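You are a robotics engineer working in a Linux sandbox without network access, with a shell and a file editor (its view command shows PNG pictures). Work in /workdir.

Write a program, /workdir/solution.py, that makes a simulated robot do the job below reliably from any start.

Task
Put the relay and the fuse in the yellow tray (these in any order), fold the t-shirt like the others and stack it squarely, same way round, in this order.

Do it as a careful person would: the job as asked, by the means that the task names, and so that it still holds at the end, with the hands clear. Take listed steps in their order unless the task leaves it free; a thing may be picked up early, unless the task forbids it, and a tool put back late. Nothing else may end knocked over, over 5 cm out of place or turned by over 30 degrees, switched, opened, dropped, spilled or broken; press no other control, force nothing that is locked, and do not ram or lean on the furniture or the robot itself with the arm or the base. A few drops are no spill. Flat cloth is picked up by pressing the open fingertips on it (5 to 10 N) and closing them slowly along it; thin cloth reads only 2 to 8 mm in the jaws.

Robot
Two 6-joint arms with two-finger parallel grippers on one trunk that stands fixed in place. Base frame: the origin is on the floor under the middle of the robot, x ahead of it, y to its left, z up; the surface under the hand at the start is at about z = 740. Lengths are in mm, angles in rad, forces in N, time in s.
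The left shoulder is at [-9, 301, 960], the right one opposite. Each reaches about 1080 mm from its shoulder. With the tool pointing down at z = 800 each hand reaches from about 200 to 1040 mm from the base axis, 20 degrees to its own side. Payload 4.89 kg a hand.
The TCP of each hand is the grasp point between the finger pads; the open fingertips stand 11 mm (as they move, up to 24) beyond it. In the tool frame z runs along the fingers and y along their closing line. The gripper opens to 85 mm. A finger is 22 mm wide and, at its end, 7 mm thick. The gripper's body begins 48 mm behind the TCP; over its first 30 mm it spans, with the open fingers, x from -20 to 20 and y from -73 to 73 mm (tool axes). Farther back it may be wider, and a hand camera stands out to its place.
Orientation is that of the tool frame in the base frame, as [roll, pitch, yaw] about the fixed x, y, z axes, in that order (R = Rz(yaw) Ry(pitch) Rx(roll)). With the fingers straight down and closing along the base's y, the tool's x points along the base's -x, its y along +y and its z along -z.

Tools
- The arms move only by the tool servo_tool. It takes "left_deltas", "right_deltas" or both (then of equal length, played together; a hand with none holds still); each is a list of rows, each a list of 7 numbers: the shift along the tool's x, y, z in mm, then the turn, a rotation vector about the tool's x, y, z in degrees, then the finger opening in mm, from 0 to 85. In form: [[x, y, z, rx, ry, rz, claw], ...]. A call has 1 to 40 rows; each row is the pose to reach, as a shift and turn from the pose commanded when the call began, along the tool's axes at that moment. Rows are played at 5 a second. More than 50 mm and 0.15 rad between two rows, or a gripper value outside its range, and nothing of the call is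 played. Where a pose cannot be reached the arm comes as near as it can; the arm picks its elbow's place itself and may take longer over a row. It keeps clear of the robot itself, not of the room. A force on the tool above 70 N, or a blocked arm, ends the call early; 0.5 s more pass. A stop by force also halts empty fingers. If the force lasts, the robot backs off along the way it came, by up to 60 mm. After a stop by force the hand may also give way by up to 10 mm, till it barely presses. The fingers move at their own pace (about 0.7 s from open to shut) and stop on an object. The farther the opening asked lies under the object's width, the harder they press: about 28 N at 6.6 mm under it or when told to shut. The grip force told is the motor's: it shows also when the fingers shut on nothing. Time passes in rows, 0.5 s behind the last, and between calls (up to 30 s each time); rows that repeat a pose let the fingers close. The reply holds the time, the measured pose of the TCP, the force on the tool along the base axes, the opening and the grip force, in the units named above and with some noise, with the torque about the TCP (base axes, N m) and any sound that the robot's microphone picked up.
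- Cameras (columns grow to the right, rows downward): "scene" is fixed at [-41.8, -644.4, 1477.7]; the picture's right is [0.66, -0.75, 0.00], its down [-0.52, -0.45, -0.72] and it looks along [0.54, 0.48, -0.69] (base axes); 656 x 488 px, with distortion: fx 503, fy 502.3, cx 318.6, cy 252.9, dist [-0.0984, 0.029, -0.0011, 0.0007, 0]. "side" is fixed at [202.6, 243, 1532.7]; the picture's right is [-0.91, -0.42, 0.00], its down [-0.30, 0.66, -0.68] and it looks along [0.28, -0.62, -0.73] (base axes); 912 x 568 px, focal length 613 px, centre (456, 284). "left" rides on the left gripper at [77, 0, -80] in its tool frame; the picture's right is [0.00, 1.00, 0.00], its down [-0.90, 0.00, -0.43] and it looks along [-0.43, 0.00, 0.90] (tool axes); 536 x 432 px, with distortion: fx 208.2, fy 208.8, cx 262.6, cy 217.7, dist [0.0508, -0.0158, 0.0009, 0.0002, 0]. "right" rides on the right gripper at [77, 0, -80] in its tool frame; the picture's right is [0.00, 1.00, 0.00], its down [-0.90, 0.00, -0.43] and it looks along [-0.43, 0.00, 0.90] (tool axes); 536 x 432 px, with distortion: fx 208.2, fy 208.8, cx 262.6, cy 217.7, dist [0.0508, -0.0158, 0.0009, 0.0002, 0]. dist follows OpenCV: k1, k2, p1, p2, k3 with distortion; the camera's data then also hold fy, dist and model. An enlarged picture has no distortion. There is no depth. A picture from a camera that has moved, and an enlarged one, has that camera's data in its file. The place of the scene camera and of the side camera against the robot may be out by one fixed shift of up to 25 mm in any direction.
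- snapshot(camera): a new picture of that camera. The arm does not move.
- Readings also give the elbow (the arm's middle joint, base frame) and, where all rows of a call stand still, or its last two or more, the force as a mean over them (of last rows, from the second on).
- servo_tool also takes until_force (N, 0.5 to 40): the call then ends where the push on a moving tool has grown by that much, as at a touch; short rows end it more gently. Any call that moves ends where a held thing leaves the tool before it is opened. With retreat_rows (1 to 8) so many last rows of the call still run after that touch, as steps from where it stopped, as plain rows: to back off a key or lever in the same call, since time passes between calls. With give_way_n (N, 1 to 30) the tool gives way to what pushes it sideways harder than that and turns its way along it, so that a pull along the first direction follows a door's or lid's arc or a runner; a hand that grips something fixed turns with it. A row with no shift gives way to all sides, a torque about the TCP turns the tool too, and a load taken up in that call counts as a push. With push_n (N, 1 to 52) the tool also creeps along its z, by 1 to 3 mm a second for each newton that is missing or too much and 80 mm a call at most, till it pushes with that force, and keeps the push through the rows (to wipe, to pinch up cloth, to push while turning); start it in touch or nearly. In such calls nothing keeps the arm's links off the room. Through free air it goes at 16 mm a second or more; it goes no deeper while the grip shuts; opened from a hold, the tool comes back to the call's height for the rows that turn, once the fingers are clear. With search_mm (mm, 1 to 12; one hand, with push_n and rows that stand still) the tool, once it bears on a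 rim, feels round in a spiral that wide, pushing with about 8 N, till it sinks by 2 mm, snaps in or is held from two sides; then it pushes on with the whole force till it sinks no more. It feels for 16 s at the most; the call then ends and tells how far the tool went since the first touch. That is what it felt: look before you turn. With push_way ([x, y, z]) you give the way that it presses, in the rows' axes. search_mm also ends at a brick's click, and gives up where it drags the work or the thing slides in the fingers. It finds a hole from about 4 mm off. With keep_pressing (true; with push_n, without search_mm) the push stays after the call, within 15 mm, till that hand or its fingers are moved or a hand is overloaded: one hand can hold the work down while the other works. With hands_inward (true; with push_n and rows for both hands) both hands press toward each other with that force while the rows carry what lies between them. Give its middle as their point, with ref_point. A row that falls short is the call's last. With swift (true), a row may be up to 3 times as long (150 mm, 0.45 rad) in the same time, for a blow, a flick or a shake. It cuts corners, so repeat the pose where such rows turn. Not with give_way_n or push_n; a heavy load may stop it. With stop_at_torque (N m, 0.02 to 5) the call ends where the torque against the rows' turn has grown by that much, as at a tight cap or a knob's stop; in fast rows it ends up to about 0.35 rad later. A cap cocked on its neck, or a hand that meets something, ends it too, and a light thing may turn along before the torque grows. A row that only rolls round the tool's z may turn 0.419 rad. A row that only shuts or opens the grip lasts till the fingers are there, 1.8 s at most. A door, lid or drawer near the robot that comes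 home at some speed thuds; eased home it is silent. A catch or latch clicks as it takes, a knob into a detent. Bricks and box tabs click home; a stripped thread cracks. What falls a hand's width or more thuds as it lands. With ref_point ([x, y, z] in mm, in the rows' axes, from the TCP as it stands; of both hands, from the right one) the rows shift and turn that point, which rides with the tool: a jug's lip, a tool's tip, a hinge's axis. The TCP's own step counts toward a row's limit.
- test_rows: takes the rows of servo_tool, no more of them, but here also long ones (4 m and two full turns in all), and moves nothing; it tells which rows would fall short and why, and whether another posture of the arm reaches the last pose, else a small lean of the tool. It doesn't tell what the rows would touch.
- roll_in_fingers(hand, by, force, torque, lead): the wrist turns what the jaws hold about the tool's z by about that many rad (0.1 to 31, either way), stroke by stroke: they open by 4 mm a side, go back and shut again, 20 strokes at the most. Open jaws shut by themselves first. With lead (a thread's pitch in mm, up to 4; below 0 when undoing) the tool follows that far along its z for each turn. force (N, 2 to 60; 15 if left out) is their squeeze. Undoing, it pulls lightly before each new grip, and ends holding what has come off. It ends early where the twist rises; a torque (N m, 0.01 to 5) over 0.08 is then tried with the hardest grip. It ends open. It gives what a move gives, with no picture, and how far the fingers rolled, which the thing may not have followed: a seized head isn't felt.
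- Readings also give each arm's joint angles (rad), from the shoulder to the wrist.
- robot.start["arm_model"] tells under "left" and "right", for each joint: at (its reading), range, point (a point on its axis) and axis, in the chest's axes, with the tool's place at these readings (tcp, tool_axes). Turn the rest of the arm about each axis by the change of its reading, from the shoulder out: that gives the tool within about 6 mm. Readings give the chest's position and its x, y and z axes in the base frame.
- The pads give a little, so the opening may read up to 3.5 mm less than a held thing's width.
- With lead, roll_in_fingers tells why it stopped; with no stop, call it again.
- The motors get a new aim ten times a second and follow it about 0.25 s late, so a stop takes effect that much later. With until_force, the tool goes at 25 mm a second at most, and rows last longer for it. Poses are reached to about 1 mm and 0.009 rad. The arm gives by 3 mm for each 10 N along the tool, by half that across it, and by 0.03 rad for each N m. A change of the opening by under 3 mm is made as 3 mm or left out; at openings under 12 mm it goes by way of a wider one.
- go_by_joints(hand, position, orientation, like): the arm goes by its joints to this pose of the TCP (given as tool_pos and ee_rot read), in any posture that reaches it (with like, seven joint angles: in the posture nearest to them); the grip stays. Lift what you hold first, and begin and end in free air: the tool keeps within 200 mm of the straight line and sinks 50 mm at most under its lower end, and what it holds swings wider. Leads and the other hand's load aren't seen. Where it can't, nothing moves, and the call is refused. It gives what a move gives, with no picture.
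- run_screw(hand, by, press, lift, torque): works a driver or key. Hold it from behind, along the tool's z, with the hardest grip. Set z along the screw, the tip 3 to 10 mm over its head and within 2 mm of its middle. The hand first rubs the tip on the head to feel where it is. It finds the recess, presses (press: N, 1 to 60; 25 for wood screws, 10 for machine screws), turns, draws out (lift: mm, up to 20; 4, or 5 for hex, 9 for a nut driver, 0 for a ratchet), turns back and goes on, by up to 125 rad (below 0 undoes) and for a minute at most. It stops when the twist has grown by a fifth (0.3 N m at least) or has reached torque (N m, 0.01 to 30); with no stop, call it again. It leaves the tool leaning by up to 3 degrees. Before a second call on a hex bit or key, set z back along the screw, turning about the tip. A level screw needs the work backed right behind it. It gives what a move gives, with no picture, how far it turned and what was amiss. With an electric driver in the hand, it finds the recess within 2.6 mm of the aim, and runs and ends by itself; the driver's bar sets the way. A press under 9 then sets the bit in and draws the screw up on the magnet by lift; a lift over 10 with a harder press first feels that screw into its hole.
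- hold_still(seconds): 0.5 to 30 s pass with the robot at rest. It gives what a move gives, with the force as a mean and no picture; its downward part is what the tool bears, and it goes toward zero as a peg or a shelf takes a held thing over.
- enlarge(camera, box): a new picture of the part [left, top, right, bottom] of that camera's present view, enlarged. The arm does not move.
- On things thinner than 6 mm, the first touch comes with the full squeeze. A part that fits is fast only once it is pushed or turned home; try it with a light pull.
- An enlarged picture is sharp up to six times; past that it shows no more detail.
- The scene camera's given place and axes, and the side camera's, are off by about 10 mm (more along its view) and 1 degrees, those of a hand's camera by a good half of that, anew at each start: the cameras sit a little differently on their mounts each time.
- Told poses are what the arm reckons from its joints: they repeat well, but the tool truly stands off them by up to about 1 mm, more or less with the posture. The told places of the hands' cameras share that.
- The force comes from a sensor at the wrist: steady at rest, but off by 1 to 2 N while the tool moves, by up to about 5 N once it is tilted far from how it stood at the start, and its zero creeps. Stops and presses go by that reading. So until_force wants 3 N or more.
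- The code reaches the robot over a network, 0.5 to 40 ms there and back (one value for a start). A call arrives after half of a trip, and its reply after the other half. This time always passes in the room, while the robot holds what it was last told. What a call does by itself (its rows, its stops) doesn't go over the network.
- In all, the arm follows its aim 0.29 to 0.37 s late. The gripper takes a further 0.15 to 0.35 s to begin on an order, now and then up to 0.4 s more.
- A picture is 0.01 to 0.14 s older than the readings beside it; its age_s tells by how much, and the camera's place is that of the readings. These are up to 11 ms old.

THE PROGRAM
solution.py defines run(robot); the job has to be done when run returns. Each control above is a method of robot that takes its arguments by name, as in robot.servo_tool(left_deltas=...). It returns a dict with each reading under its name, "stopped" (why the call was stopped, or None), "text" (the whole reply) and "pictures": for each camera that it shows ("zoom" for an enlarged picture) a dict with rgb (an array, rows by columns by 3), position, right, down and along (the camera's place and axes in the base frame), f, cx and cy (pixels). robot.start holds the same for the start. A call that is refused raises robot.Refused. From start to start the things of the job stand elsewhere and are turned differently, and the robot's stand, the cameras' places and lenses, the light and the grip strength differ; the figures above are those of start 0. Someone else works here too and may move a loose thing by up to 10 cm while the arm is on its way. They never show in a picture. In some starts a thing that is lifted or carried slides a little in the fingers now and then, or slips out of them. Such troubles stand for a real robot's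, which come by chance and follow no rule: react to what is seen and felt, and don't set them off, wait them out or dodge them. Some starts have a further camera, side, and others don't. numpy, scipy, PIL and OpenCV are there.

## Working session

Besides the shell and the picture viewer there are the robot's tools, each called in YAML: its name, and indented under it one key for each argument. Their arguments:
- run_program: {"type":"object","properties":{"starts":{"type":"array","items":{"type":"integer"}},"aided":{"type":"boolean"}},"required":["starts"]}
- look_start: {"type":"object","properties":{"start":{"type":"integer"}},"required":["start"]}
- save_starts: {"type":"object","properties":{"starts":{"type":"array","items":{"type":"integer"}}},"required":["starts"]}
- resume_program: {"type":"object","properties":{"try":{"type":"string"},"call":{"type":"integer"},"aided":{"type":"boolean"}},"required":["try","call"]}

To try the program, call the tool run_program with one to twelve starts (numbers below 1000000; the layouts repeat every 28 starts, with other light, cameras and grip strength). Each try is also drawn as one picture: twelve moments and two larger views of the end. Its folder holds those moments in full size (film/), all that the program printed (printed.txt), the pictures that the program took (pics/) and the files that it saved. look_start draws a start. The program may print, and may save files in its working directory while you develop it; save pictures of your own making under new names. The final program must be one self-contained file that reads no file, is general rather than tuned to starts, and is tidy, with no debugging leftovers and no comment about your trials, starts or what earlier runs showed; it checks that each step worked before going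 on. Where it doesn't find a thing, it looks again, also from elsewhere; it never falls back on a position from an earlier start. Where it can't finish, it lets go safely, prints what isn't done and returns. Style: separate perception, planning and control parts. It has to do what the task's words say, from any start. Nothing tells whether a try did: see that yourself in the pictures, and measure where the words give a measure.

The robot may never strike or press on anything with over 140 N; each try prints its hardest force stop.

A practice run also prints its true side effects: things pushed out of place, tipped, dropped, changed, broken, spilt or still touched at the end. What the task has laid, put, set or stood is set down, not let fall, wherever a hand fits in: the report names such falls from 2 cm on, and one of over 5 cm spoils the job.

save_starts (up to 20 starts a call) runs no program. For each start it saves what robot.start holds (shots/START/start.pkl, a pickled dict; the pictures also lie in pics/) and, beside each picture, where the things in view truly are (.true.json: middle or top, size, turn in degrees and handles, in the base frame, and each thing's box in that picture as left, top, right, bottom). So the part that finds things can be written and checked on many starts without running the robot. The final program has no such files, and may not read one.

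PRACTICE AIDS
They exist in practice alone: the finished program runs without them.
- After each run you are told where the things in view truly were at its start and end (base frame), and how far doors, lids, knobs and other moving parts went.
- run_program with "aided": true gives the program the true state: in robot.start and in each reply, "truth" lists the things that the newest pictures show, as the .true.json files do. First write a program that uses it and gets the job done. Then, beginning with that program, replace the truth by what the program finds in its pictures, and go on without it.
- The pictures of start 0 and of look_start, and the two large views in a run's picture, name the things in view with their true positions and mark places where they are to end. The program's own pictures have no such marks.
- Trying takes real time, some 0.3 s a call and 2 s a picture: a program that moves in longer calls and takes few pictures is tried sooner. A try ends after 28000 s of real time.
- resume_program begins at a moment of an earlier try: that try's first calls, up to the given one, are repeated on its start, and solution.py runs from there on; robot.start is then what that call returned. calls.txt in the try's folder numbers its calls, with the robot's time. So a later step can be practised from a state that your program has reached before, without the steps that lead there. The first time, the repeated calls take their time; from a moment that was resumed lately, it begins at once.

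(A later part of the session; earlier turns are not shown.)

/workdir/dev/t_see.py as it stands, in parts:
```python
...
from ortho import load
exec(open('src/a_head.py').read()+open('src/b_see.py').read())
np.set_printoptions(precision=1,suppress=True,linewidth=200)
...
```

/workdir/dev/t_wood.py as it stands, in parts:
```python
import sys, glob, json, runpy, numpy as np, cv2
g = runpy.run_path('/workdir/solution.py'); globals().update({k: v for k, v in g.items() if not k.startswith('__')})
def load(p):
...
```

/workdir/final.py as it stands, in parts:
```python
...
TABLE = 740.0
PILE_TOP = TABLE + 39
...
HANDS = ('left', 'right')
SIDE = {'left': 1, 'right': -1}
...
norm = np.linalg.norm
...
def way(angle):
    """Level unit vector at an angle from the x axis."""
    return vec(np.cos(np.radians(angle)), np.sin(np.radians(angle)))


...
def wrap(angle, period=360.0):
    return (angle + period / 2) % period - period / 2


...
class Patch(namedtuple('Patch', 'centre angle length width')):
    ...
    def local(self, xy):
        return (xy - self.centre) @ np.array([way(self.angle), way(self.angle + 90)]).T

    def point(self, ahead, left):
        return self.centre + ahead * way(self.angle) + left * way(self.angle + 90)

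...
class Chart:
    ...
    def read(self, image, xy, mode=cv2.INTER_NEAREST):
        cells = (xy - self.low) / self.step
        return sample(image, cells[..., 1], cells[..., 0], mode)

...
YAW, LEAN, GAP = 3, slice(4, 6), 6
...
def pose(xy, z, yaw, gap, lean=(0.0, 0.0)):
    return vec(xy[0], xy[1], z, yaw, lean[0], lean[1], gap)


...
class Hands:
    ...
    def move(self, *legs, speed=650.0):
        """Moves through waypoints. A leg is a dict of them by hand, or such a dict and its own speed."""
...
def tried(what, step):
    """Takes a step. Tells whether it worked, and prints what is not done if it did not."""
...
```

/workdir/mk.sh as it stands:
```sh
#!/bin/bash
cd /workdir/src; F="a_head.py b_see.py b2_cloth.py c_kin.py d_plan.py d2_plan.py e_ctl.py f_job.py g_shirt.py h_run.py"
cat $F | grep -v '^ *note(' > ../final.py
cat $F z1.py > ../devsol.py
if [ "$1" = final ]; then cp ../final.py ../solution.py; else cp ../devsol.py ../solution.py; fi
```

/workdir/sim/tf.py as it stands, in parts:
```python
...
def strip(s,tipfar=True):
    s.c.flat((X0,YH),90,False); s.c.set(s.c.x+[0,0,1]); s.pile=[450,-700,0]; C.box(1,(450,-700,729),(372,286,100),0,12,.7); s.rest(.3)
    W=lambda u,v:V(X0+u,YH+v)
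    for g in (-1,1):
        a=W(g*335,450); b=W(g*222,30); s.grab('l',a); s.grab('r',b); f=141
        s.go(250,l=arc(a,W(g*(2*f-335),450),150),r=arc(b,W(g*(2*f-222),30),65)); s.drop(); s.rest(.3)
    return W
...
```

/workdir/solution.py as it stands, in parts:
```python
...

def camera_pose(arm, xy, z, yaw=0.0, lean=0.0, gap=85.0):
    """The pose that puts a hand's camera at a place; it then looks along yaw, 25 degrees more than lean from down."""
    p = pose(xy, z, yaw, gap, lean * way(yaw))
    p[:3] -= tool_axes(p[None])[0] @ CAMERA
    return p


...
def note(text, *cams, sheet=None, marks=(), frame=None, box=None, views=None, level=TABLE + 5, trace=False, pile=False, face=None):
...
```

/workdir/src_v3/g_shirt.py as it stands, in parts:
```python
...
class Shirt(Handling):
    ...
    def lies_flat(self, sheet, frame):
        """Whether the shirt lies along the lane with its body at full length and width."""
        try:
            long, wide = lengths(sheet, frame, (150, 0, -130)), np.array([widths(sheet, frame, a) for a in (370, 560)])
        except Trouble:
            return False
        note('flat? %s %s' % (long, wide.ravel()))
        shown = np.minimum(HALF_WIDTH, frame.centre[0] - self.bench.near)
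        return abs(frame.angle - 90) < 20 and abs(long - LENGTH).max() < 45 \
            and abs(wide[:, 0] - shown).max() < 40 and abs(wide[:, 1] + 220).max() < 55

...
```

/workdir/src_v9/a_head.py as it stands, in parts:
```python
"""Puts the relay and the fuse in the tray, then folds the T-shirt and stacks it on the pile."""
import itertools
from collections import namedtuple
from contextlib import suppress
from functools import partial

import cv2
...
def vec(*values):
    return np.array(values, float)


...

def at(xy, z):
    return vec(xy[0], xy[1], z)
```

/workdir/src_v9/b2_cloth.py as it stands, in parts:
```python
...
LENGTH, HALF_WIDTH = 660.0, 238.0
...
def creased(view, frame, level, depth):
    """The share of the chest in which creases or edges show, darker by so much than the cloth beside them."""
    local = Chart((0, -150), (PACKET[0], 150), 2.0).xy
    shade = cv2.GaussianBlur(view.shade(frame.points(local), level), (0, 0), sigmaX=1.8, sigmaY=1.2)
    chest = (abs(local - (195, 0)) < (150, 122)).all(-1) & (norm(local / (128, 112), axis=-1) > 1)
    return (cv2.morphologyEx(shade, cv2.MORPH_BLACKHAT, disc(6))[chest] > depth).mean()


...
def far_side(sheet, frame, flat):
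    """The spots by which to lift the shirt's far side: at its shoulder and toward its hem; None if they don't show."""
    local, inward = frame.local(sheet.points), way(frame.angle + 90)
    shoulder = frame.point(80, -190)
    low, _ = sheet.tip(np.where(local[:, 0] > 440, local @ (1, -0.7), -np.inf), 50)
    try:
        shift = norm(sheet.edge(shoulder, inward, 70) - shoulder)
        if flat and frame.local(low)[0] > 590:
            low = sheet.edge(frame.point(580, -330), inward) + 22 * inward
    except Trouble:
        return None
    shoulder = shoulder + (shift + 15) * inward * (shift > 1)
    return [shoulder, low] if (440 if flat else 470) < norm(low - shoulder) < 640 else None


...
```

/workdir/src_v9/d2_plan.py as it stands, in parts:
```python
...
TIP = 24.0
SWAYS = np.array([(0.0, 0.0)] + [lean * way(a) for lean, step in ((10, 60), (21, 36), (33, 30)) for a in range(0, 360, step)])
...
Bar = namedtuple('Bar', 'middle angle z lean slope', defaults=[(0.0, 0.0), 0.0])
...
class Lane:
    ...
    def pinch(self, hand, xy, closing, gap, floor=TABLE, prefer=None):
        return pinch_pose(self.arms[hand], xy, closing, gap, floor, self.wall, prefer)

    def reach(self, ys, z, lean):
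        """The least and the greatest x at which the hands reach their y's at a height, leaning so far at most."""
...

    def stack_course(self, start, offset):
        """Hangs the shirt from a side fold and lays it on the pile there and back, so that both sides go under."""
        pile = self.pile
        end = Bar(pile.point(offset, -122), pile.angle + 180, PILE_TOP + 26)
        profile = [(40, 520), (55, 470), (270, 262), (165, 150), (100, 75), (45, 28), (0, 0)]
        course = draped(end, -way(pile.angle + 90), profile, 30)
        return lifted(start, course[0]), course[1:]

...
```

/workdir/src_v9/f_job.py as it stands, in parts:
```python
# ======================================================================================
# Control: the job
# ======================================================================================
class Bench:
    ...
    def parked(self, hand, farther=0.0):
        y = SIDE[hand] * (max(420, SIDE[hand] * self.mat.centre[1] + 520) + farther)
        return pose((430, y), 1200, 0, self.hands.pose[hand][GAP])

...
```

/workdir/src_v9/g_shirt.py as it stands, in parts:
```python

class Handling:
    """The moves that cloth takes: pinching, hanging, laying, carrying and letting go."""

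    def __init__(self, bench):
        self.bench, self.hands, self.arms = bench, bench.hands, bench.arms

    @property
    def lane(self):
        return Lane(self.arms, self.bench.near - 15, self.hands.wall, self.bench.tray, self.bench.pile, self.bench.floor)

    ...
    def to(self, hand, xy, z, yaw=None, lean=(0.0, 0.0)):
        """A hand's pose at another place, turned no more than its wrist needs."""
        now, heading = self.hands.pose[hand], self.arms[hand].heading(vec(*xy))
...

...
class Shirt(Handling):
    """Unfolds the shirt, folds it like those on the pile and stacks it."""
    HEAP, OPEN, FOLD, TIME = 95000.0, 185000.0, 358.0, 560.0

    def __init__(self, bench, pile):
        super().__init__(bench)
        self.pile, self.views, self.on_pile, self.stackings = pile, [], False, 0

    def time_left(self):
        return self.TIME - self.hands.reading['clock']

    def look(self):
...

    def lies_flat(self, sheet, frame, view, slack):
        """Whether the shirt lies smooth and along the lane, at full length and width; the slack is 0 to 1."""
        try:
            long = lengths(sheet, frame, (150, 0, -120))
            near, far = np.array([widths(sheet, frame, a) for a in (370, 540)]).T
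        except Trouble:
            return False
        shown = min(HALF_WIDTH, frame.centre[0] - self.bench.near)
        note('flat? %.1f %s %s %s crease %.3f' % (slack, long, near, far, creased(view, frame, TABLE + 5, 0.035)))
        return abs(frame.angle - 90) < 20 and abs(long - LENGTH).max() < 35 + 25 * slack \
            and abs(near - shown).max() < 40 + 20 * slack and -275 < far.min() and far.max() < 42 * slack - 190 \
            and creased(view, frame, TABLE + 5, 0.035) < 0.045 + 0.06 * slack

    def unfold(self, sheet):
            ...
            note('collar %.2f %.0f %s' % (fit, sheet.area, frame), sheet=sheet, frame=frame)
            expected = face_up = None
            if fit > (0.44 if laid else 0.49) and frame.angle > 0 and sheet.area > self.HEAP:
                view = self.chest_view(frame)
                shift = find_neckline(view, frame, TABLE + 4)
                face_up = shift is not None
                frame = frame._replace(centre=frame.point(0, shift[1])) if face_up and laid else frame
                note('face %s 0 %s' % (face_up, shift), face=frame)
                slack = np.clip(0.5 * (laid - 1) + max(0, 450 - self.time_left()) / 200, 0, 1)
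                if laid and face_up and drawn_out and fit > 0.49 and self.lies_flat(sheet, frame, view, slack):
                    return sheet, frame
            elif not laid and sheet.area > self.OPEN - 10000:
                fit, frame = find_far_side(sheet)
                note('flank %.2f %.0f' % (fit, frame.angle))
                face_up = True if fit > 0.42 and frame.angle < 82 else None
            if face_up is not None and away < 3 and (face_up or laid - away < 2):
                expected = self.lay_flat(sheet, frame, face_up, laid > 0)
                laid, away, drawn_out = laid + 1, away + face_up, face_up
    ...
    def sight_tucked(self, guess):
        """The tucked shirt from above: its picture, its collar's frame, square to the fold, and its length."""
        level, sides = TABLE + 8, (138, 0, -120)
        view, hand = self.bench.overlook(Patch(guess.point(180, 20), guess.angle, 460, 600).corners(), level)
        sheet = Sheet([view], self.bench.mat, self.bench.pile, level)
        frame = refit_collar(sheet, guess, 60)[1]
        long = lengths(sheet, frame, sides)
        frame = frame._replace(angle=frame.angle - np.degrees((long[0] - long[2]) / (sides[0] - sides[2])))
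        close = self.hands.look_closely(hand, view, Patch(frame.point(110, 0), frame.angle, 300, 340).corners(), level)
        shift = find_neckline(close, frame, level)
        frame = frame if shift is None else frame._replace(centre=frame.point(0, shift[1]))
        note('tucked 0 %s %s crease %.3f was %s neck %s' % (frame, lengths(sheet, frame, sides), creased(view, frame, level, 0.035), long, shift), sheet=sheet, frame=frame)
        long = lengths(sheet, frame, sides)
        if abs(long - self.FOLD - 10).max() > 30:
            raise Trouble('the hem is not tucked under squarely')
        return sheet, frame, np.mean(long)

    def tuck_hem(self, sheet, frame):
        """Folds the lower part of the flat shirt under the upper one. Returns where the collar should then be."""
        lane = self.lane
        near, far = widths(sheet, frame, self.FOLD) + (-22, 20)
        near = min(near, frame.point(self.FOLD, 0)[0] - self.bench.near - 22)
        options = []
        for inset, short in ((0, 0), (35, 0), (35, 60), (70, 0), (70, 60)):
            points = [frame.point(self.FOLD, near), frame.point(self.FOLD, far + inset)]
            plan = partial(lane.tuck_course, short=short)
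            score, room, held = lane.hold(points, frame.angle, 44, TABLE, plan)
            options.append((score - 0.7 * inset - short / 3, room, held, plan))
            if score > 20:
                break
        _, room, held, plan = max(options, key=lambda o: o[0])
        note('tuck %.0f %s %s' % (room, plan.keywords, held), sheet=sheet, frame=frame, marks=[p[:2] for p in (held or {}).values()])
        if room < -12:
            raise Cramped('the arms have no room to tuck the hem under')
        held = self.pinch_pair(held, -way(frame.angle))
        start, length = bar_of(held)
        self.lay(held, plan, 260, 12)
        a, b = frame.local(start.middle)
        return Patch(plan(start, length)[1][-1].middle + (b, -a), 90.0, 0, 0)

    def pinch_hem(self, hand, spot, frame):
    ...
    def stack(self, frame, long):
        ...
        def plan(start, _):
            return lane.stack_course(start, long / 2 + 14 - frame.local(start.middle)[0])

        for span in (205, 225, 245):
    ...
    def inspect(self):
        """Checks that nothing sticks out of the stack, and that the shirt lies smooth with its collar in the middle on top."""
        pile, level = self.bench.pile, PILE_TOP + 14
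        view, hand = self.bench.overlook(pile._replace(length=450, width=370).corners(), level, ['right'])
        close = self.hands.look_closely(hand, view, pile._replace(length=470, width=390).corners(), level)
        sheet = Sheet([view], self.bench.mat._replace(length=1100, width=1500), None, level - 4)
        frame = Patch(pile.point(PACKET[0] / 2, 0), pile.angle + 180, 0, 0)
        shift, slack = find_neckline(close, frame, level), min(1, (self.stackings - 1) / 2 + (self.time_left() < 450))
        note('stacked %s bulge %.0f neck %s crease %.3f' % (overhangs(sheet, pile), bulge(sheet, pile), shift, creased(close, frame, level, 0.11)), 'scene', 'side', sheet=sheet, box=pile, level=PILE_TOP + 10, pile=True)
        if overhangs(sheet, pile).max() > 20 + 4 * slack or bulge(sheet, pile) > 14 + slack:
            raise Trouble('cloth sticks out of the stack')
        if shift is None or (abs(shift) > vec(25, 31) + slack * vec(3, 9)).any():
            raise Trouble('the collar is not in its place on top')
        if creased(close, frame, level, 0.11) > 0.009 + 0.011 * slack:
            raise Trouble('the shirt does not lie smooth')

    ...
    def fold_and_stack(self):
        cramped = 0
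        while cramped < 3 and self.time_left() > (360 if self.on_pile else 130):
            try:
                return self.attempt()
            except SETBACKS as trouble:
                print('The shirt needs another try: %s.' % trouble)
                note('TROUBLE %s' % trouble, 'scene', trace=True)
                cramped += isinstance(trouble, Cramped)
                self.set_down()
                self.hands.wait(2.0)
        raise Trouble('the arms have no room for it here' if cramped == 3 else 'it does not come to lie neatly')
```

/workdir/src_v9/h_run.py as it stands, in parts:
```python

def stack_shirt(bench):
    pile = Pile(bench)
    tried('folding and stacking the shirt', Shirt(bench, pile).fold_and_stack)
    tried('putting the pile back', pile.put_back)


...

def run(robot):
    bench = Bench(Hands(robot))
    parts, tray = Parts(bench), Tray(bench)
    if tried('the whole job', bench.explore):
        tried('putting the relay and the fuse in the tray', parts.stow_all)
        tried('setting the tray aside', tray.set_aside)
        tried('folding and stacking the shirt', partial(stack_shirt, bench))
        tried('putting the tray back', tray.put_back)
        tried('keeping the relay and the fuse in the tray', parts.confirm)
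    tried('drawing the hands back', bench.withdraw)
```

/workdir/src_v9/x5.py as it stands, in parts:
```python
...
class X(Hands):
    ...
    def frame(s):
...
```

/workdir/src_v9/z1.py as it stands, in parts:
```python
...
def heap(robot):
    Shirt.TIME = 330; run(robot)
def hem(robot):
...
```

View /workdir/view/a.jpg

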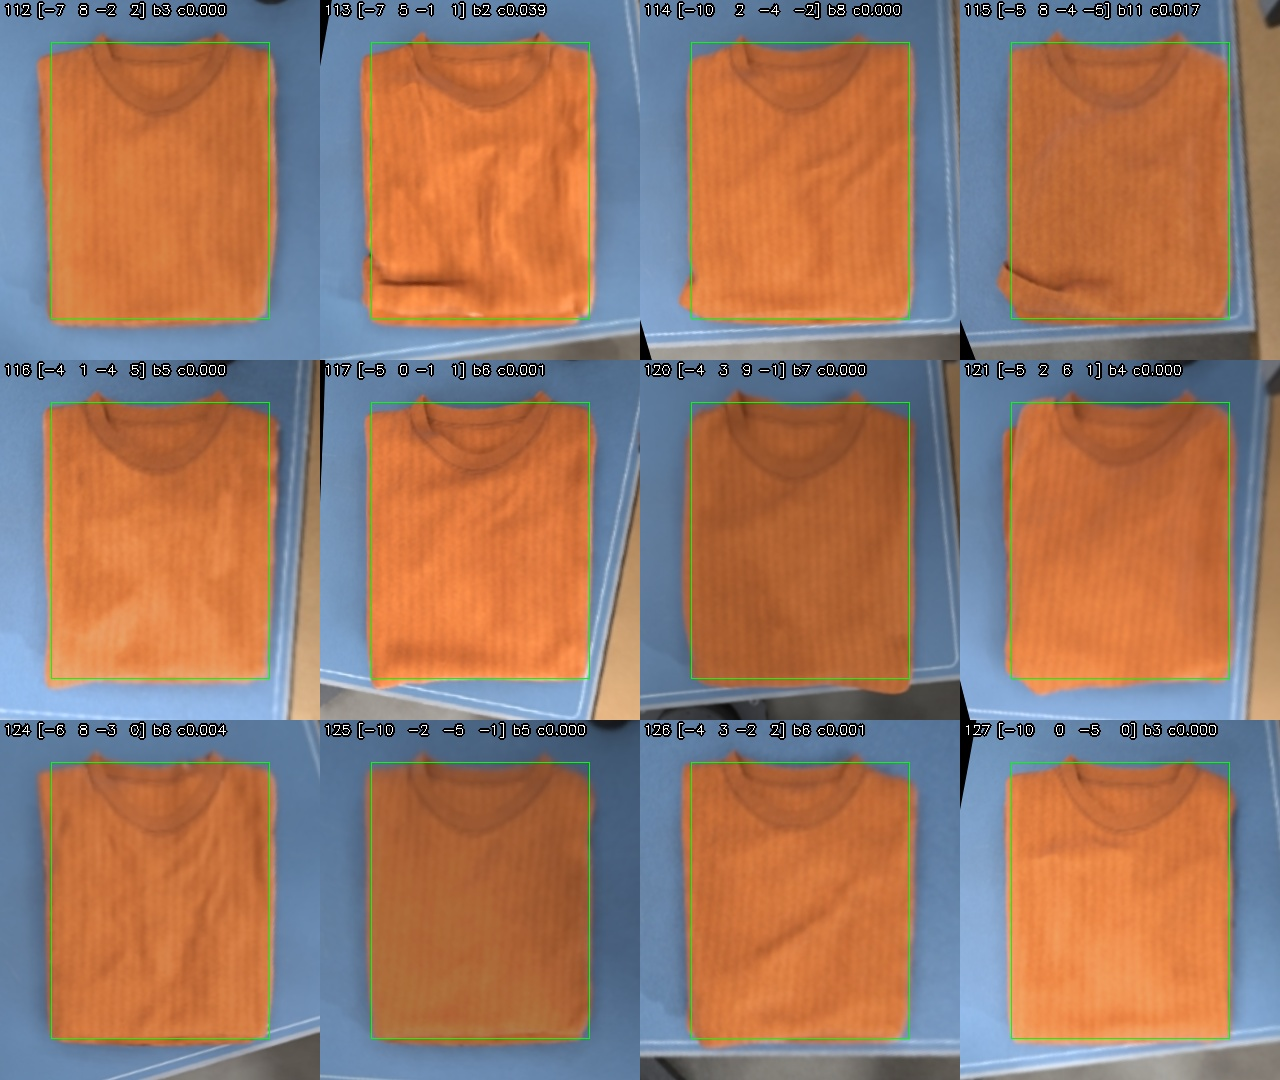

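```bash
cd /workdir; python3 - <<'E'
def sub(f,*pairs):
    s=open(f).read()
    for a,b in pairs:
        assert s.count(a)==1,(f,a,s.count(a)); s=s.replace(a,b)
    open(f,'w').write(s)
sub('src/d2_plan.py',
("def stack_course(self, start, offset):","def stack_course(self, start, ahead, aside, turn):"),
("end = Bar(pile.point(offset, -122), pile.angle + 180, PILE_TOP + 26)","end = Bar(pile.point(ahead, -aside), pile.angle + 180 + turn, PILE_TOP + 26)"))
sub('src/b2_cloth.py',
("""    shoulder = frame.point(80, -190)
""","""    if local[:, 0].max() < 450:
        return None
    shoulder = frame.point(80, -190)
"""))
sub('src/g_shirt.py',
("""    HEAP, OPEN, FOLD, TIME = 95000.0, 185000.0, 358.0, 560.0
""","""    HEAP, OPEN = 95000.0, 185000.0  # the areas that the shirt covers in a heap at most, and spread out at least
    FOLD = 358.0  # from the collar down to the cross fold
    TIME, RETRY = 1300.0, 420.0  # the seconds allowed for the shirt, and those that a fresh start needs
"""),
("""            return lane.stack_course(start, long / 2 + 14 - frame.local(start.middle)[0])
""","""            a, b = frame.local(start.middle)
            return lane.stack_course(start, long / 2 + 14 - a, min(b, 118) + 3, wrap(start.angle - frame.angle))
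"""),
("def lies_flat(self, sheet, frame, view, slack):","def lies_flat(self, sheet, frame, view):"),
("at full length and width; the slack is 0 to 1.","at full length and width."),
("note('flat? %.1f %s %s %s crease %.3f' % (slack, long,","note('flat? %s %s %s crease %.3f' % (long,"),
("""        return abs(frame.angle - 90) < 20 and abs(long - LENGTH).max() < 35 + 25 * slack \\
            and abs(near - shown).max() < 40 + 20 * slack and -275 < far.min() and far.max() < 42 * slack - 190 \\
            and creased(view, frame, TABLE + 5, 0.035) < 0.045 + 0.06 * slack
""","""        return abs(frame.angle - 90) < 20 and abs(long - LENGTH).max() < 55 and abs(near - shown).max() < 55 \\
            and -275 < far.min() and far.max() < -160 and creased(view, frame, TABLE + 5, 0.035) < 0.105
"""),
("""                slack = np.clip(0.5 * (laid - 1) + max(0, 450 - self.time_left()) / 200, 0, 1)
""",""),
("self.lies_flat(sheet, frame, view, slack)","self.lies_flat(sheet, frame, view)"),
("if abs(long - self.FOLD - 10).max() > 30:","if abs(long - self.FOLD - 8).max() > 23:"),
("(self.time_left() < 450))","(self.time_left() < self.RETRY))"),
("max() > 20 + 4 * slack or","max() > 17 + 6 * slack or"),
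("> 0.009 + 0.011 * slack","> 0.009 + 0.003 * slack"),
("(360 if self.on_pile else 130)","(self.RETRY if self.on_pile else 130)"))
E
./mk.sh; python3 -m py_compile final.py && wc final.py; time python3 sim/run.py solution.py 6,16 Lg=24 film=3 init=hem 2>&1 | tail -8; W=170 dev/sl.sh 6 16 | tail -50
```

```text
  2048  13363 106459 final.py
6: {ok: False, home: [-4.0, 6.0, 1.0], edges: [9.0, -16.0, 27.0, 2.0], top: 65, fill: 0.88, front: True, neck: [166.0, -33.0], tray: [True, True], tray_off: [-1.0, 0.0, 360.0], t: 209, awake: 204, clear: 66} real 152 [] 
16: {ok: False, home: [-1.0, -2.0, 0.0], edges: [23.0, -26.0, 21.0, -0.0], top: 77, fill: 0.83, front: True, neck: [182.0, -25.0], tray: [True, True], tray_off: [0.0, -0.0, -360.0], t: 197, awake: 141, clear: 19} real 110 [] 
[#51 t=62.9] tucked 0 ([534.1, -83.3]), angle=(90.88371676356128) [349.5 348. 349.5] crease 0.000 was [346.5 351. 352.5] neck [0. 0.] |
[#65 t=101.1] strain 0 |
[#68 t=105.3] tucked 0 ([536.7, -84.2]), angle=(90.62422093420366) [351. 349.5 351. ] crease 0.000 was [349.5 352.5 352.5] neck [0. 0.] |
[#68 t=105.3] stack 54 {'right': ([395.6, 18.3, 762.5, 90.6, -0. , 0. , 44. ]), 'left': ([393.1, 241.8, 762.5, -89.4, 0. , -0. , 44. ])} |
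[#72 t=111.9] shut | L 415 242 766 -89 0 -0 g16.0 R 418 19 766 91 -0 0 g16.0
[#77 t=119.5] shut | L 415 242 766 -89 0 -0 g16.0 R 424 25 766 91 -0 0 g16.0
[#82 t=127.1] shut | L 415 242 766 -89 0 -0 g16.0 R 424 13 766 91 -0 0 g16.0
[#87 t=134.7] shut | L 415 242 766 -89 0 -0 g16.0 R 424 19 766 91 -0 0 g16.0
[#89 t=138.9] hung2 None 224 224 | L 480 -221 1346 -93 19 -20 g16.0 R 483 -452 1349 87 0 0 g16.0
[#90 t=143.0] laid | L 436 -226 826 -93 30 -2 g16.0 R 439 -454 828 87 8 9 g16.0
[#94 t=146.9] stacked [-1.4 35.9 -0.9 3.6] bulge 6 neck [0. 0.] crease 0.000 |
[#94 t=146.9] TROUBLE cloth sticks out of the stack |
[#95 t=149.5] NOT DONE folding and stacking the shirt: it does not come to lie neatly |
[#113 t=191.5] strain 12 |
[#113 t=191.5] DONE folding and stacking the shirt |
[#125 t=209.0] END |
== 16
[#6 t=3.8] DONE the whole job |
[#19 t=19.3] DONE setting the tray aside |
[#28 t=25.8] collar 0.83 308781 ([ 611.5, -410.1]), angle=(89.7658979132994) |
[#29 t=25.8] face True 0 [0. 0.] |
[#29 t=25.8] side 560 |
[#29 t=25.8] slope 68 room 56 |
[#33 t=32.8] shut | L 804 229 767 -90 -0 -0 g4.0 R 780 -331 765 90 0 0 g8.0
 stop 35 force
[#35 t=39.0] hung2 0.0 560 593 | L 273 245 1341 -91 -0 0 g4.0 R 237 -347 1341 89 -0 0 g8.0
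[#36 t=42.4] laid | L 848 245 776 -91 0 0 g4.0 R 812 -347 776 89 0 0 g8.0
[#40 t=46.2] collar 0.77 286020 ([ 627.6, -411.6]), angle=(87.51281074838559) |
[#41 t=46.2] face True 0 [0. 0.] |
[#41 t=46.2] flat? [657. 657. 655.5] [236. 231.5] [-215. -237.5] crease 0.000 |
[#41 t=46.2] tuck 20 {'short': 0} {'right': ([429.3, -44.7, 762.5, -2.5, 0. , -0. , 44. ]), 'left': ([835. , -62.3, 763.2, -2.5, 4. , -0.2, 44. ])} |
[#45 t=53.8] shut | L 834 -84 766 -2 4 -0 g8.0 R 428 -67 767 -2 0 -0 g8.0
[#47 t=56.8] hung2 0.0 408 420 | L 831 -108 1107 0 27 -13 g8.0 R 422 -113 1110 0 0 0 g8.0
[#48 t=59.9] laid | L 842 253 779 0 0 -20 g8.0 R 424 249 779 0 -5 -11 g8.0
[#52 t=68.4] tucked 0 ([ 616. , -102.8]), angle=(87.27707482231568) [348. 351. 348.] crease 0.000 was [349.5 351. 346.5] neck [0. 0.] |
[#62 t=96.4] strain 0 |
[#65 t=100.9] tucked 0 ([ 615.7, -102.9]), angle=(87.41727132485617) [348. 351. 348.] crease 0.000 was [348. 351. 346.5] neck [0. 0.] |
[#65 t=100.9] stack 39 {'right': ([480.6, 7.3, 762.5, -92.6, -0. , -0. , 44. ]), 'left': ([490.6, 229. , 762.5, -92.6, -0. , -0. , 44. ])} |
[#69 t=108.3] shut | L 513 228 766 -93 -0 -0 g16.0 R 503 6 766 -93 -0 -0 g16.0
[#74 t=115.9] shut | L 513 228 766 -93 -0 -0 g16.0 R 509 12 766 -93 -0 -0 g16.0
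[#79 t=123.5] shut | L 513 228 766 -93 -0 -0 g16.0 R 508 0 766 -93 -0 -0 g14.0
[#84 t=131.1] shut | L 513 228 766 -93 -0 -0 g16.0 R 509 6 766 -93 -0 -0 g16.0
[#86 t=135.3] hung2 None 222 222 | L 506 -256 1344 -77 25 -26 g16.0 R 572 -481 1349 -77 0 0 g16.0
[#87 t=139.4] laid | L 465 -278 826 -77 29 7 g16.0 R 521 -492 826 -77 27 8 g16.0
[#91 t=143.5] stacked [21.4 13.5 0.4 5.1] bulge 3 neck [0. 0.] crease 0.000 |
[#91 t=143.5] TROUBLE cloth sticks out of the stack |
[#92 t=146.1] NOT DONE folding and stacking the shirt: it does not come to lie neatly |
[#106 t=178.8] strain 7 |
[#106 t=178.8] DONE folding and stacking the shirt |
[#118 t=196.7] END |
real	2m32.240s
user	4m9.866s
sys	0m5.790s
```

```bash
cd /workdir; python3 - <<'E'
bar='# '+'='*86+'\n'
s=open('src/g_shirt.py').read()
if 'Control: the shirt' not in s:
    s=s.replace('class Handling:',bar+'# Control: the shirt\n'+bar+'class Handling:',1); open('src/g_shirt.py','w').write(s)
s=open('src/f_job.py').read(); s=s.replace('# Control: the job','# Control: the work place, the small parts, the tray and the pile'); open('src/f_job.py','w').write(s)
s=open('src/g_shirt.py').read(); i=s.index('def stack_shirt'); tail=s[i:]; open('src/g_shirt.py','w').write(s[:i].rstrip()+'\n')
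h=open('src/h_run.py').read().strip('\n')
h=h.replace('def run(robot):',tail.strip('\n')+'\n\n\ndef run(robot):')
open('src/h_run.py','w').write('\n\n'+bar+'# The job\n'+bar+h+'\n')
s=open('src/a_head.py').read()
s=s.replace('"""Puts the relay and the fuse in the tray, then folds the T-shirt and stacks it on the pile."""','''"""Puts the relay and the fuse in the tray, then folds the T-shirt and stacks it on the pile.

The shirt is shaken out, laid flat on its back and its lower part tucked under. It is then hung from one
side and laid on the pile there and back, which turns both sides under. A stack that is not neat is done
again. The tray and the pile are moved as far as this needs, and put back at the end.
"""''')
open('src/a_head.py','w').write(s)
E
./mk.sh final; python3 - <<'E'
import ast,re,collections
src=open('/workdir/solution.py').read(); t=ast.parse(src)
words=collections.Counter(re.findall(r'[A-Za-z_]\w*',re.sub(r'""".*?"""','',src,flags=re.S)))
for n in ast.walk(t):
    if isinstance(n,(ast.FunctionDef,ast.ClassDef)) and words[n.name]<2: print('unused def',n.name)
    if isinstance(n,ast.FunctionDef):
        st={x.id for x in ast.walk(n) if isinstance(x,ast.Name) and isinstance(x.ctx,ast.Store)}|{a.arg for a in n.args.args}
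        ld={x.id for x in ast.walk(n) if isinstance(x,ast.Name) and isinstance(x.ctx,ast.Load)}
        if st-ld-{'_','self'}: print(n.name,st-ld-{'_','self'})
for n in t.body:
    if isinstance(n,(ast.Import,ast.ImportFrom)):
        for a in n.names:
            if words[a.asname or a.name]<2: print('unused import',a.name)
    if isinstance(n,ast.Assign):
        for x in ast.walk(n.targets[0]):
            if isinstance(x,ast.Name) and words[x.id]<2: print('unused const',x.id)
print('at(',len(re.findall(r'(?<![\w.])at\(',src)))
import builtins
g={x.id for n in t.body if isinstance(n,ast.Assign) for x in ast.walk(n.targets[0]) if isinstance(x,ast.Name)}|{n.name for n in t.body if isinstance(n,(ast.FunctionDef,ast.ClassDef))}|{a.asname or a.name for n in t.body if isinstance(n,(ast.Import,ast.ImportFrom)) for a in n.names}|set(dir(builtins))
def chk(n):
    st={x.id for x in ast.walk(n) if isinstance(x,ast.Name) and isinstance(x.ctx,ast.Store)}|{x.arg for x in ast.walk(n) if isinstance(x,ast.arg)}|{x.name for x in ast.walk(n) if isinstance(x,(ast.FunctionDef,ast.ExceptHandler))}
    ld={x.id for x in ast.walk(n) if isinstance(x,ast.Name) and isinstance(x.ctx,ast.Load)}
    if ld-st-g: print('undefined',n.name,ld-st-g)
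for n in ast.walk(t):
    if isinstance(n,ast.ClassDef):
        for m in n.body:
            if isinstance(m,ast.FunctionDef): chk(m)
for n in t.body:
    if isinstance(n,ast.FunctionDef): chk(n)
print([i+1 for i,l in enumerate(src.split('\n')) if len(l)>132])
E
grep -n -i 'note(\|open(\|truth\|log(\|start [0-9]\|trial\|debug' solution.py; grep -n -B3 -A3 '^# ====' solution.py | grep -c . ; tail -45 solution.py; awk 'NF==0{b++; if(b>2) print "blank run at", NR; next}{b=0}' solution.py
```

```text
camera_pose {'arm'}
unused def __call__
at( 1
undefined record {'NAMES'}
[933, 1055, 1824, 1997]
157:        return np.log(sample(self.rgb[..., 1], *self.project(xy, z)) + 5)
349:        colour = np.log(sample(views[0].rgb, *views[0].project(self.xy, TABLE)) + 5)
79
            sheet = self.look()
        sheet, frame = self.sight_tucked(self.tuck_hem(*self.unfold(sheet)))[:2]
        self.pile.slide(self.lane.stack_strain, self.room_beside(sheet))
        self.stack(*self.sight_tucked(frame)[1:])
        self.inspect()

    def fold_and_stack(self):
        cramped = 0
        while cramped < 3 and self.time_left() > (self.RETRY if self.on_pile else 130):
            try:
                return self.attempt()
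            except SETBACKS as trouble:
                print('The shirt needs another try: %s.' % trouble)
                cramped += isinstance(trouble, Cramped)
                self.set_down()
                self.hands.wait(2.0)
        raise Trouble('the arms have no room for it here' if cramped == 3 else 'it does not come to lie neatly')


def stack_shirt(bench):
    pile = Pile(bench)
    tried('folding and stacking the shirt', Shirt(bench, pile).fold_and_stack)
    tried('putting the pile back', pile.put_back)


def tried(what, step):
    """Takes a step. Tells whether it worked, and prints what is not done if it did not."""
    try:
        step()
    except SETBACKS as trouble:
        print('Not done: %s, as %s.' % (what, trouble))
        return False
    return True


def run(robot):
    bench = Bench(Hands(robot))
    parts, tray = Parts(bench), Tray(bench)
    if tried('the whole job', bench.explore):
        tried('putting the relay and the fuse in the tray', parts.stow_all)
        tried('setting the tray aside', tray.set_aside)
        tried('folding and stacking the shirt', partial(stack_shirt, bench))
        tried('putting the tray back', tray.put_back)
        tried('keeping the relay and the fuse in the tray', parts.confirm)
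    tried('drawing the hands back', bench.withdraw)
blank run at 67
blank run at 715Traceback (most recent call last):
  File "<stdin>", line 6, in <module>
ValueError: substring not found
```

```bash
cd /workdir; python3 - <<'E'
import re,glob
bar='# '+'='*86+'\n'
def sub(f,*pairs):
    s=open(f).read()
    for a,b in pairs:
        assert s.count(a)==1,(f,a,s.count(a)); s=s.replace(a,b)
    open(f,'w').write(s)
h=open('src/h_run.py').read().strip('\n'); open('src/h_run.py','w').write('\n\n'+bar+'# The job\n'+bar+h+'\n')
sub('src/a_head.py',('"""Puts the relay and the fuse in the tray, then folds the T-shirt and stacks it on the pile."""','''"""Puts the relay and the fuse in the tray, then folds the T-shirt and stacks it on the pile.

The shirt is shaken out, laid flat on its back and its lower part tucked under. It is then hung from one
side and laid on the pile there and back, which turns both sides under. A stack that is not neat is done
again. The tray and the pile are moved as far as this needs, and put back at the end.
"""'''),('''

def at(xy, z):
    return vec(xy[0], xy[1], z)
''',''))
order="a_head b_see b2_cloth c_kin d_plan d2_plan e_ctl f_job g_shirt h_run".split()
for i,n in enumerate(order):
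    f='src/%s.py'%n; s=open(f).read().strip('\n')+'\n'
    s=re.sub(r'camera_pose\((arm|self\.arms\[other\]|bench\.arms\[hand\]), ','camera_pose(',s)
    open(f,'w').write(('\n\n' if i else '')+s)
E
./mk.sh final; grep -n 'camera_pose(' solution.py | cut -c1-170; awk 'length>128{print NR": "$0}' solution.py; awk 'NF==0{b++; if(b>2) print "blank run at", NR; next}{b=0}' solution.py; grep -n -A1 '^# ====' solution.py | grep -v '====' | grep '# '; grep -n '[^_a-z.]at(' src/*.py sim/*.py | head
```

```text
723:def camera_pose(xy, z, yaw=0.0, lean=0.0, gap=85.0):
734:        p = camera_pose(eye, TABLE + distance * np.cos(np.radians(slant)), yaw, slant - 14.0)
1345:                bench.travel({hand: [camera_pose(xy, TABLE + 380, bench.arms[hand].heading(xy))]})
1364:            self.bench.travel({hand: [camera_pose(eye, TABLE + 250, arm.heading(eye))]}, 860)
1683:        watch = camera_pose(vec(max(420, tip[0] - 50), tip[1] - SIDE[hand] * 350), 1230, 75.0 * SIDE[hand], 20)
927:             tips = pose(bar.middle + out * way(bar.angle), bar.z - down + TIP, p[YAW] + wrap(bar.angle - start.angle), 0, bar.lean)
933:             costs.append(4 * np.maximum(0, 12 - room) + norm(tried[:, LEAN] - bar.lean, axis=1) + 0.6 * norm(SWAYS - last[hand], axis=1))
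957:     course = [Bar(foot - length / 2 * way(s)[0] * way(start.angle), start.angle, start.z + rise + length / 2 * way(s)[1], slope=s)
1055:             x = min(high, self.wall - 100, self.depth(y - 330, y + 330) - 20, np.clip(895, self.near + 395, max(820, self.near + 455)))
1233:             both = {h: [raised[h], self.parked(h, farther)] for h in HANDS if h not in goals and raised[h][GAP] > 20 and self.mat}
1690:         self.hands.move(({hand: [self.to(hand, tip + 40 * course, low + 290), self.to(hand, end, low, lean=-25 * course)]}, 350))
1736:         start = min(lane.near + 600, lane.depth(y - 300, y + 330), lane.reach({h: y + SIDE[h] * 270 for h in HANDS}, 1255, 75)[1])
1824:         """Takes the lowest point of the hanging shirt so often, once more if it hangs short, and spreads it between the last two."""
1997:             self.pinch({hand: self.lane.pinch(hand, pile.point(70, -60), pile.angle + 90, 60, PILE_TOP)}, {hand: way(pile.angle + 90)}, 16)
69-# Perception: pictures and things
360-# Perception: the loose shirt
362-# A place on the flat shirt is (distance down from the top of the collar, distance from the middle).
551-# Planning: arm geometry and paths
553-# A hand's pose is [x, y, z, yaw, lean x, lean y, gap]. At yaw 0 the fingers close along y; the
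717-# Planning: where the hands go
885-# Planning: handling the shirt
1093-# Control: hands and eyes
1204-# Control: the work place, the small parts, the tray and the pile
1562-# Control: the shirt
2027-# The job
src/x5.py:70:        o = OTHER[h]; S = vec(600, s.mid[1] + 30) if h == 'left' else vec(640, s.mid[1] + 170); a = s.arms[h].heading(S); d = way(a); tz = at(d * np.sin(np.radians(70)), -np.cos(np.radians(70)))
src/x6.py:73:        o = OTHER[h]; S = vec(600, s.mid[1] + 30) if h == 'left' else vec(640, s.mid[1] + 170); a = s.arms[h].heading(S); d = way(a); tz = at(d * np.sin(np.radians(70)), -np.cos(np.radians(70)))
```

```bash
cd /workdir; python3 - <<'E'
def sub(f,*pairs):
    s=open(f).read()
    for a,b in pairs:
        assert s.count(a)==1,(f,a,s.count(a)); s=s.replace(a,b)
    open(f,'w').write(s)
sub('src/d2_plan.py',
("""            tips = pose(bar.middle + out * way(bar.angle), bar.z - down + TIP, p[YAW] + wrap(bar.angle - start.angle), 0, bar.lean)
""","""            yaw = p[YAW] + wrap(bar.angle - start.angle)
            tips = pose(bar.middle + out * way(bar.angle), bar.z - down + TIP, yaw, 0, bar.lean)
"""),
("norm(tried[:, LEAN] - bar.lean, axis=1) + 0.6 * norm(SWAYS","norm(tried[:, LEAN] - bar.lean, axis=1)\n                         + 0.6 * norm(SWAYS"),
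("way(start.angle), start.angle, start.z + rise + length","way(start.angle), start.angle,\n                  start.z + rise + length"),
("y + 330) - 20, np.clip(895","y + 330) - 20,\n                    np.clip(895"))
sub('src/f_job.py',("self.parked(h, farther)] for h in HANDS if h not in goals","self.parked(h, farther)] for h in HANDS\n                    if h not in goals"))
sub('src/g_shirt.py',
("""        self.hands.move(({hand: [self.to(hand, tip + 40 * course, low + 290), self.to(hand, end, low, lean=-25 * course)]}, 350))
""","""        down = [self.to(hand, tip + 40 * course, low + 290), self.to(hand, end, low, lean=-25 * course)]
        self.hands.move({hand: down}, speed=350)
"""),
("y + 330), lane.reach({h: y + SIDE[h] * 270","y + 330),\n                    lane.reach({h: y + SIDE[h] * 270"),
("Takes the lowest point of the hanging shirt so often, once more if it hangs short, and spreads it between the last two.","Takes the hanging shirt's lowest point so often (once more if it hangs short) and spreads it by the last two."),
("""            self.pinch({hand: self.lane.pinch(hand, pile.point(70, -60), pile.angle + 90, 60, PILE_TOP)}, {hand: way(pile.angle + 90)}, 16)
""","""            grasp = self.lane.pinch(hand, pile.point(70, -60), pile.angle + 90, 60, PILE_TOP)
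            self.pinch({hand: grasp}, {hand: way(pile.angle + 90)}, 16)
"""))
s=open('src/z1.py').read().replace("Shirt.TIME = 330; run(robot)","Shirt.TIME = 215; run(robot)"); open('src/z1.py','w').write(s)
E
./mk.sh; awk 'length>128{print NR": "$0}' final.py; time python3 sim/run.py solution.py 18,22 Lg=24 film=3 init=heap 2>&1 | tail -4; W=150 dev/sl.sh 18 22 | tail -60; grep -c Traceback /tmp/s/18/log.txt /tmp/s/22/log.txt
```

```text
18: {ok: False, home: [0.0, 0.0, 0.0], edges: [65.0, -140.0, 776.0, -414.0], top: 52, fill: 0.16, front: False, neck: [35.0, 293.0], tray: [True, True], tray_off: [0.0, -1.0, -0.0], t: 144, awake: 144, clear: 108} real 83 [] 
22: {ok: False, home: [0.0, 0.0, 0.0], edges: [-63.0, 60.0, 721.0, -371.0], top: 53, fill: 0.13, front: True, neck: [-141.0, 258.0], tray: [True, True], tray_off: [-0.0, -0.0, 360.0], t: 141, awake: 141, clear: 72} real 80 [(133.3, cloth on tray), (136.3, cloth on tray), (139.3, cloth on tray)] 
== 18
[#6 t=3.7] DONE the whole job |
 stop 16 force
 stop 30 force
[#47 t=49.8] DONE setting the tray aside |
[#52 t=54.2] collar 0.42 84888 ([ 544.7, -380.5]), angle=(69.8727590815462) |
[#55 t=61.8] hung | L 540 -225 1550 -39 49 -47 g12.0
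[#57 t=64.7] end | L 540 105 1100 -39 0 -25 g12.0
[#60 t=70.4] shut | L 540 105 1100 -39 0 -25 g12.0 R 427 -34 767 66 0 0 g6.0
[#63 t=75.9] hung | R 565 125 1550 66 46 35 g6.0
[#65 t=78.5] end | R 565 -205 1180 66 0 25 g6.0
[#68 t=83.9] shut | L 491 71 767 -57 0 -0 g18.0 R 565 -205 1180 66 0 25 g6.0
[#70 t=89.2] stretched | L 835 255 1255 -57 18 -2 g18.0 R 835 -395 1255 66 14 -1 g6.0
[#71 t=92.1] draped | L 340 255 775 -57 -10 1 g18.0 R 340 -395 775 66 -18 8 g6.0
[#75 t=95.7] collar 0.60 166356 ([ 429.2, -360.6]), angle=(123.58817139764122) |
[#76 t=95.7] face True 0 [ 12. -21.] |
[#76 t=95.7] side 510 |
[#76 t=95.7] slope 68 room 57 |
[#79 t=102.0] shut | L 329 265 769 -56 -8 12 g0.0 R 525 -201 767 -56 0 -0 g12.0
[#83 t=107.3] shut | L 343 268 769 -56 -8 12 g4.0 R 525 -201 767 -56 0 -0 g12.0
[#85 t=113.7] hung2 0.0 509 579 | L 258 218 1341 -81 0 0 g4.0 R 226 -361 1341 -81 -10 0 g12.0
[#86 t=117.0] laid | L 833 218 776 -81 0 0 g4.0 R 797 -361 776 -81 0 0 g12.0
[#90 t=120.7] TROUBLE the shirt does not come open |
[#91 t=123.3] NOT DONE folding and stacking the shirt: it does not come to lie neatly |
[#93 t=125.5] strain 0 |
[#93 t=125.5] DONE folding and stacking the shirt |
[#107 t=144.3] END |
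== 22
[#6 t=3.5] DONE the whole job |
 stop 16 force
 stop 30 force
[#47 t=54.3] DONE setting the tray aside |
[#52 t=58.3] collar 0.40 86634 ([690.3, 57.5]), angle=(-89.00100593640914) |
[#55 t=66.3] hung | L 570 -216 1550 -34 52 -47 g12.0
[#57 t=69.2] end | L 570 114 1100 -34 0 -25 g12.0
[#59 t=70.6] end | L 570 174 1035 -34 0 -25 g12.0
[#62 t=76.4] shut | L 570 174 1035 -34 0 -25 g12.0 R 387 112 767 19 0 0 g2.0
[#65 t=82.0] hung | R 570 109 1550 19 46 33 g2.0
[#67 t=84.5] end | R 570 -221 1180 19 0 25 g2.0
[#70 t=90.2] shut | L 537 -47 767 -72 0 -0 g6.0 R 570 -221 1180 19 0 25 g2.0
[#73 t=95.8] hung | L 570 -216 1550 -72 52 -47 g6.0
[#75 t=98.3] end | L 570 114 1180 -72 0 -25 g6.0
[#78 t=103.9] shut | L 570 114 1180 -72 0 -25 g6.0 R 435 -23 767 73 0 0 g6.0
[#80 t=111.4] stretched | L 790 294 1255 -72 12 -1 g6.0 R 790 -356 1255 73 8 0 g6.0
[#81 t=114.3] draped | L 300 294 775 -72 -22 -1 g6.0 R 300 -356 775 73 -27 8 g6.0
[#85 t=117.9] TROUBLE the shirt does not come open |
[#86 t=120.6] NOT DONE folding and stacking the shirt: it does not come to lie neatly |
[#88 t=122.5] strain 0 |
[#88 t=122.5] DONE folding and stacking the shirt |
[#102 t=141.3] END |
/tmp/s/18/log.txt:2
/tmp/s/22/log.txt:2
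real	1m22.958s
user	2m39.458s
sys	0m1.219s
```

```bash
cd /workdir; ./mk.sh final; cp -r src src_v10; cp solution.py final_wave7.py; python3 -c "import runpy; g=runpy.run_path('solution.py'); print(g['Shirt'].TIME, g['run'])"; grep -c 'note(' solution.py
```

```text
1300.0 <function run at 0x7f37b52ab7e0>
0
```

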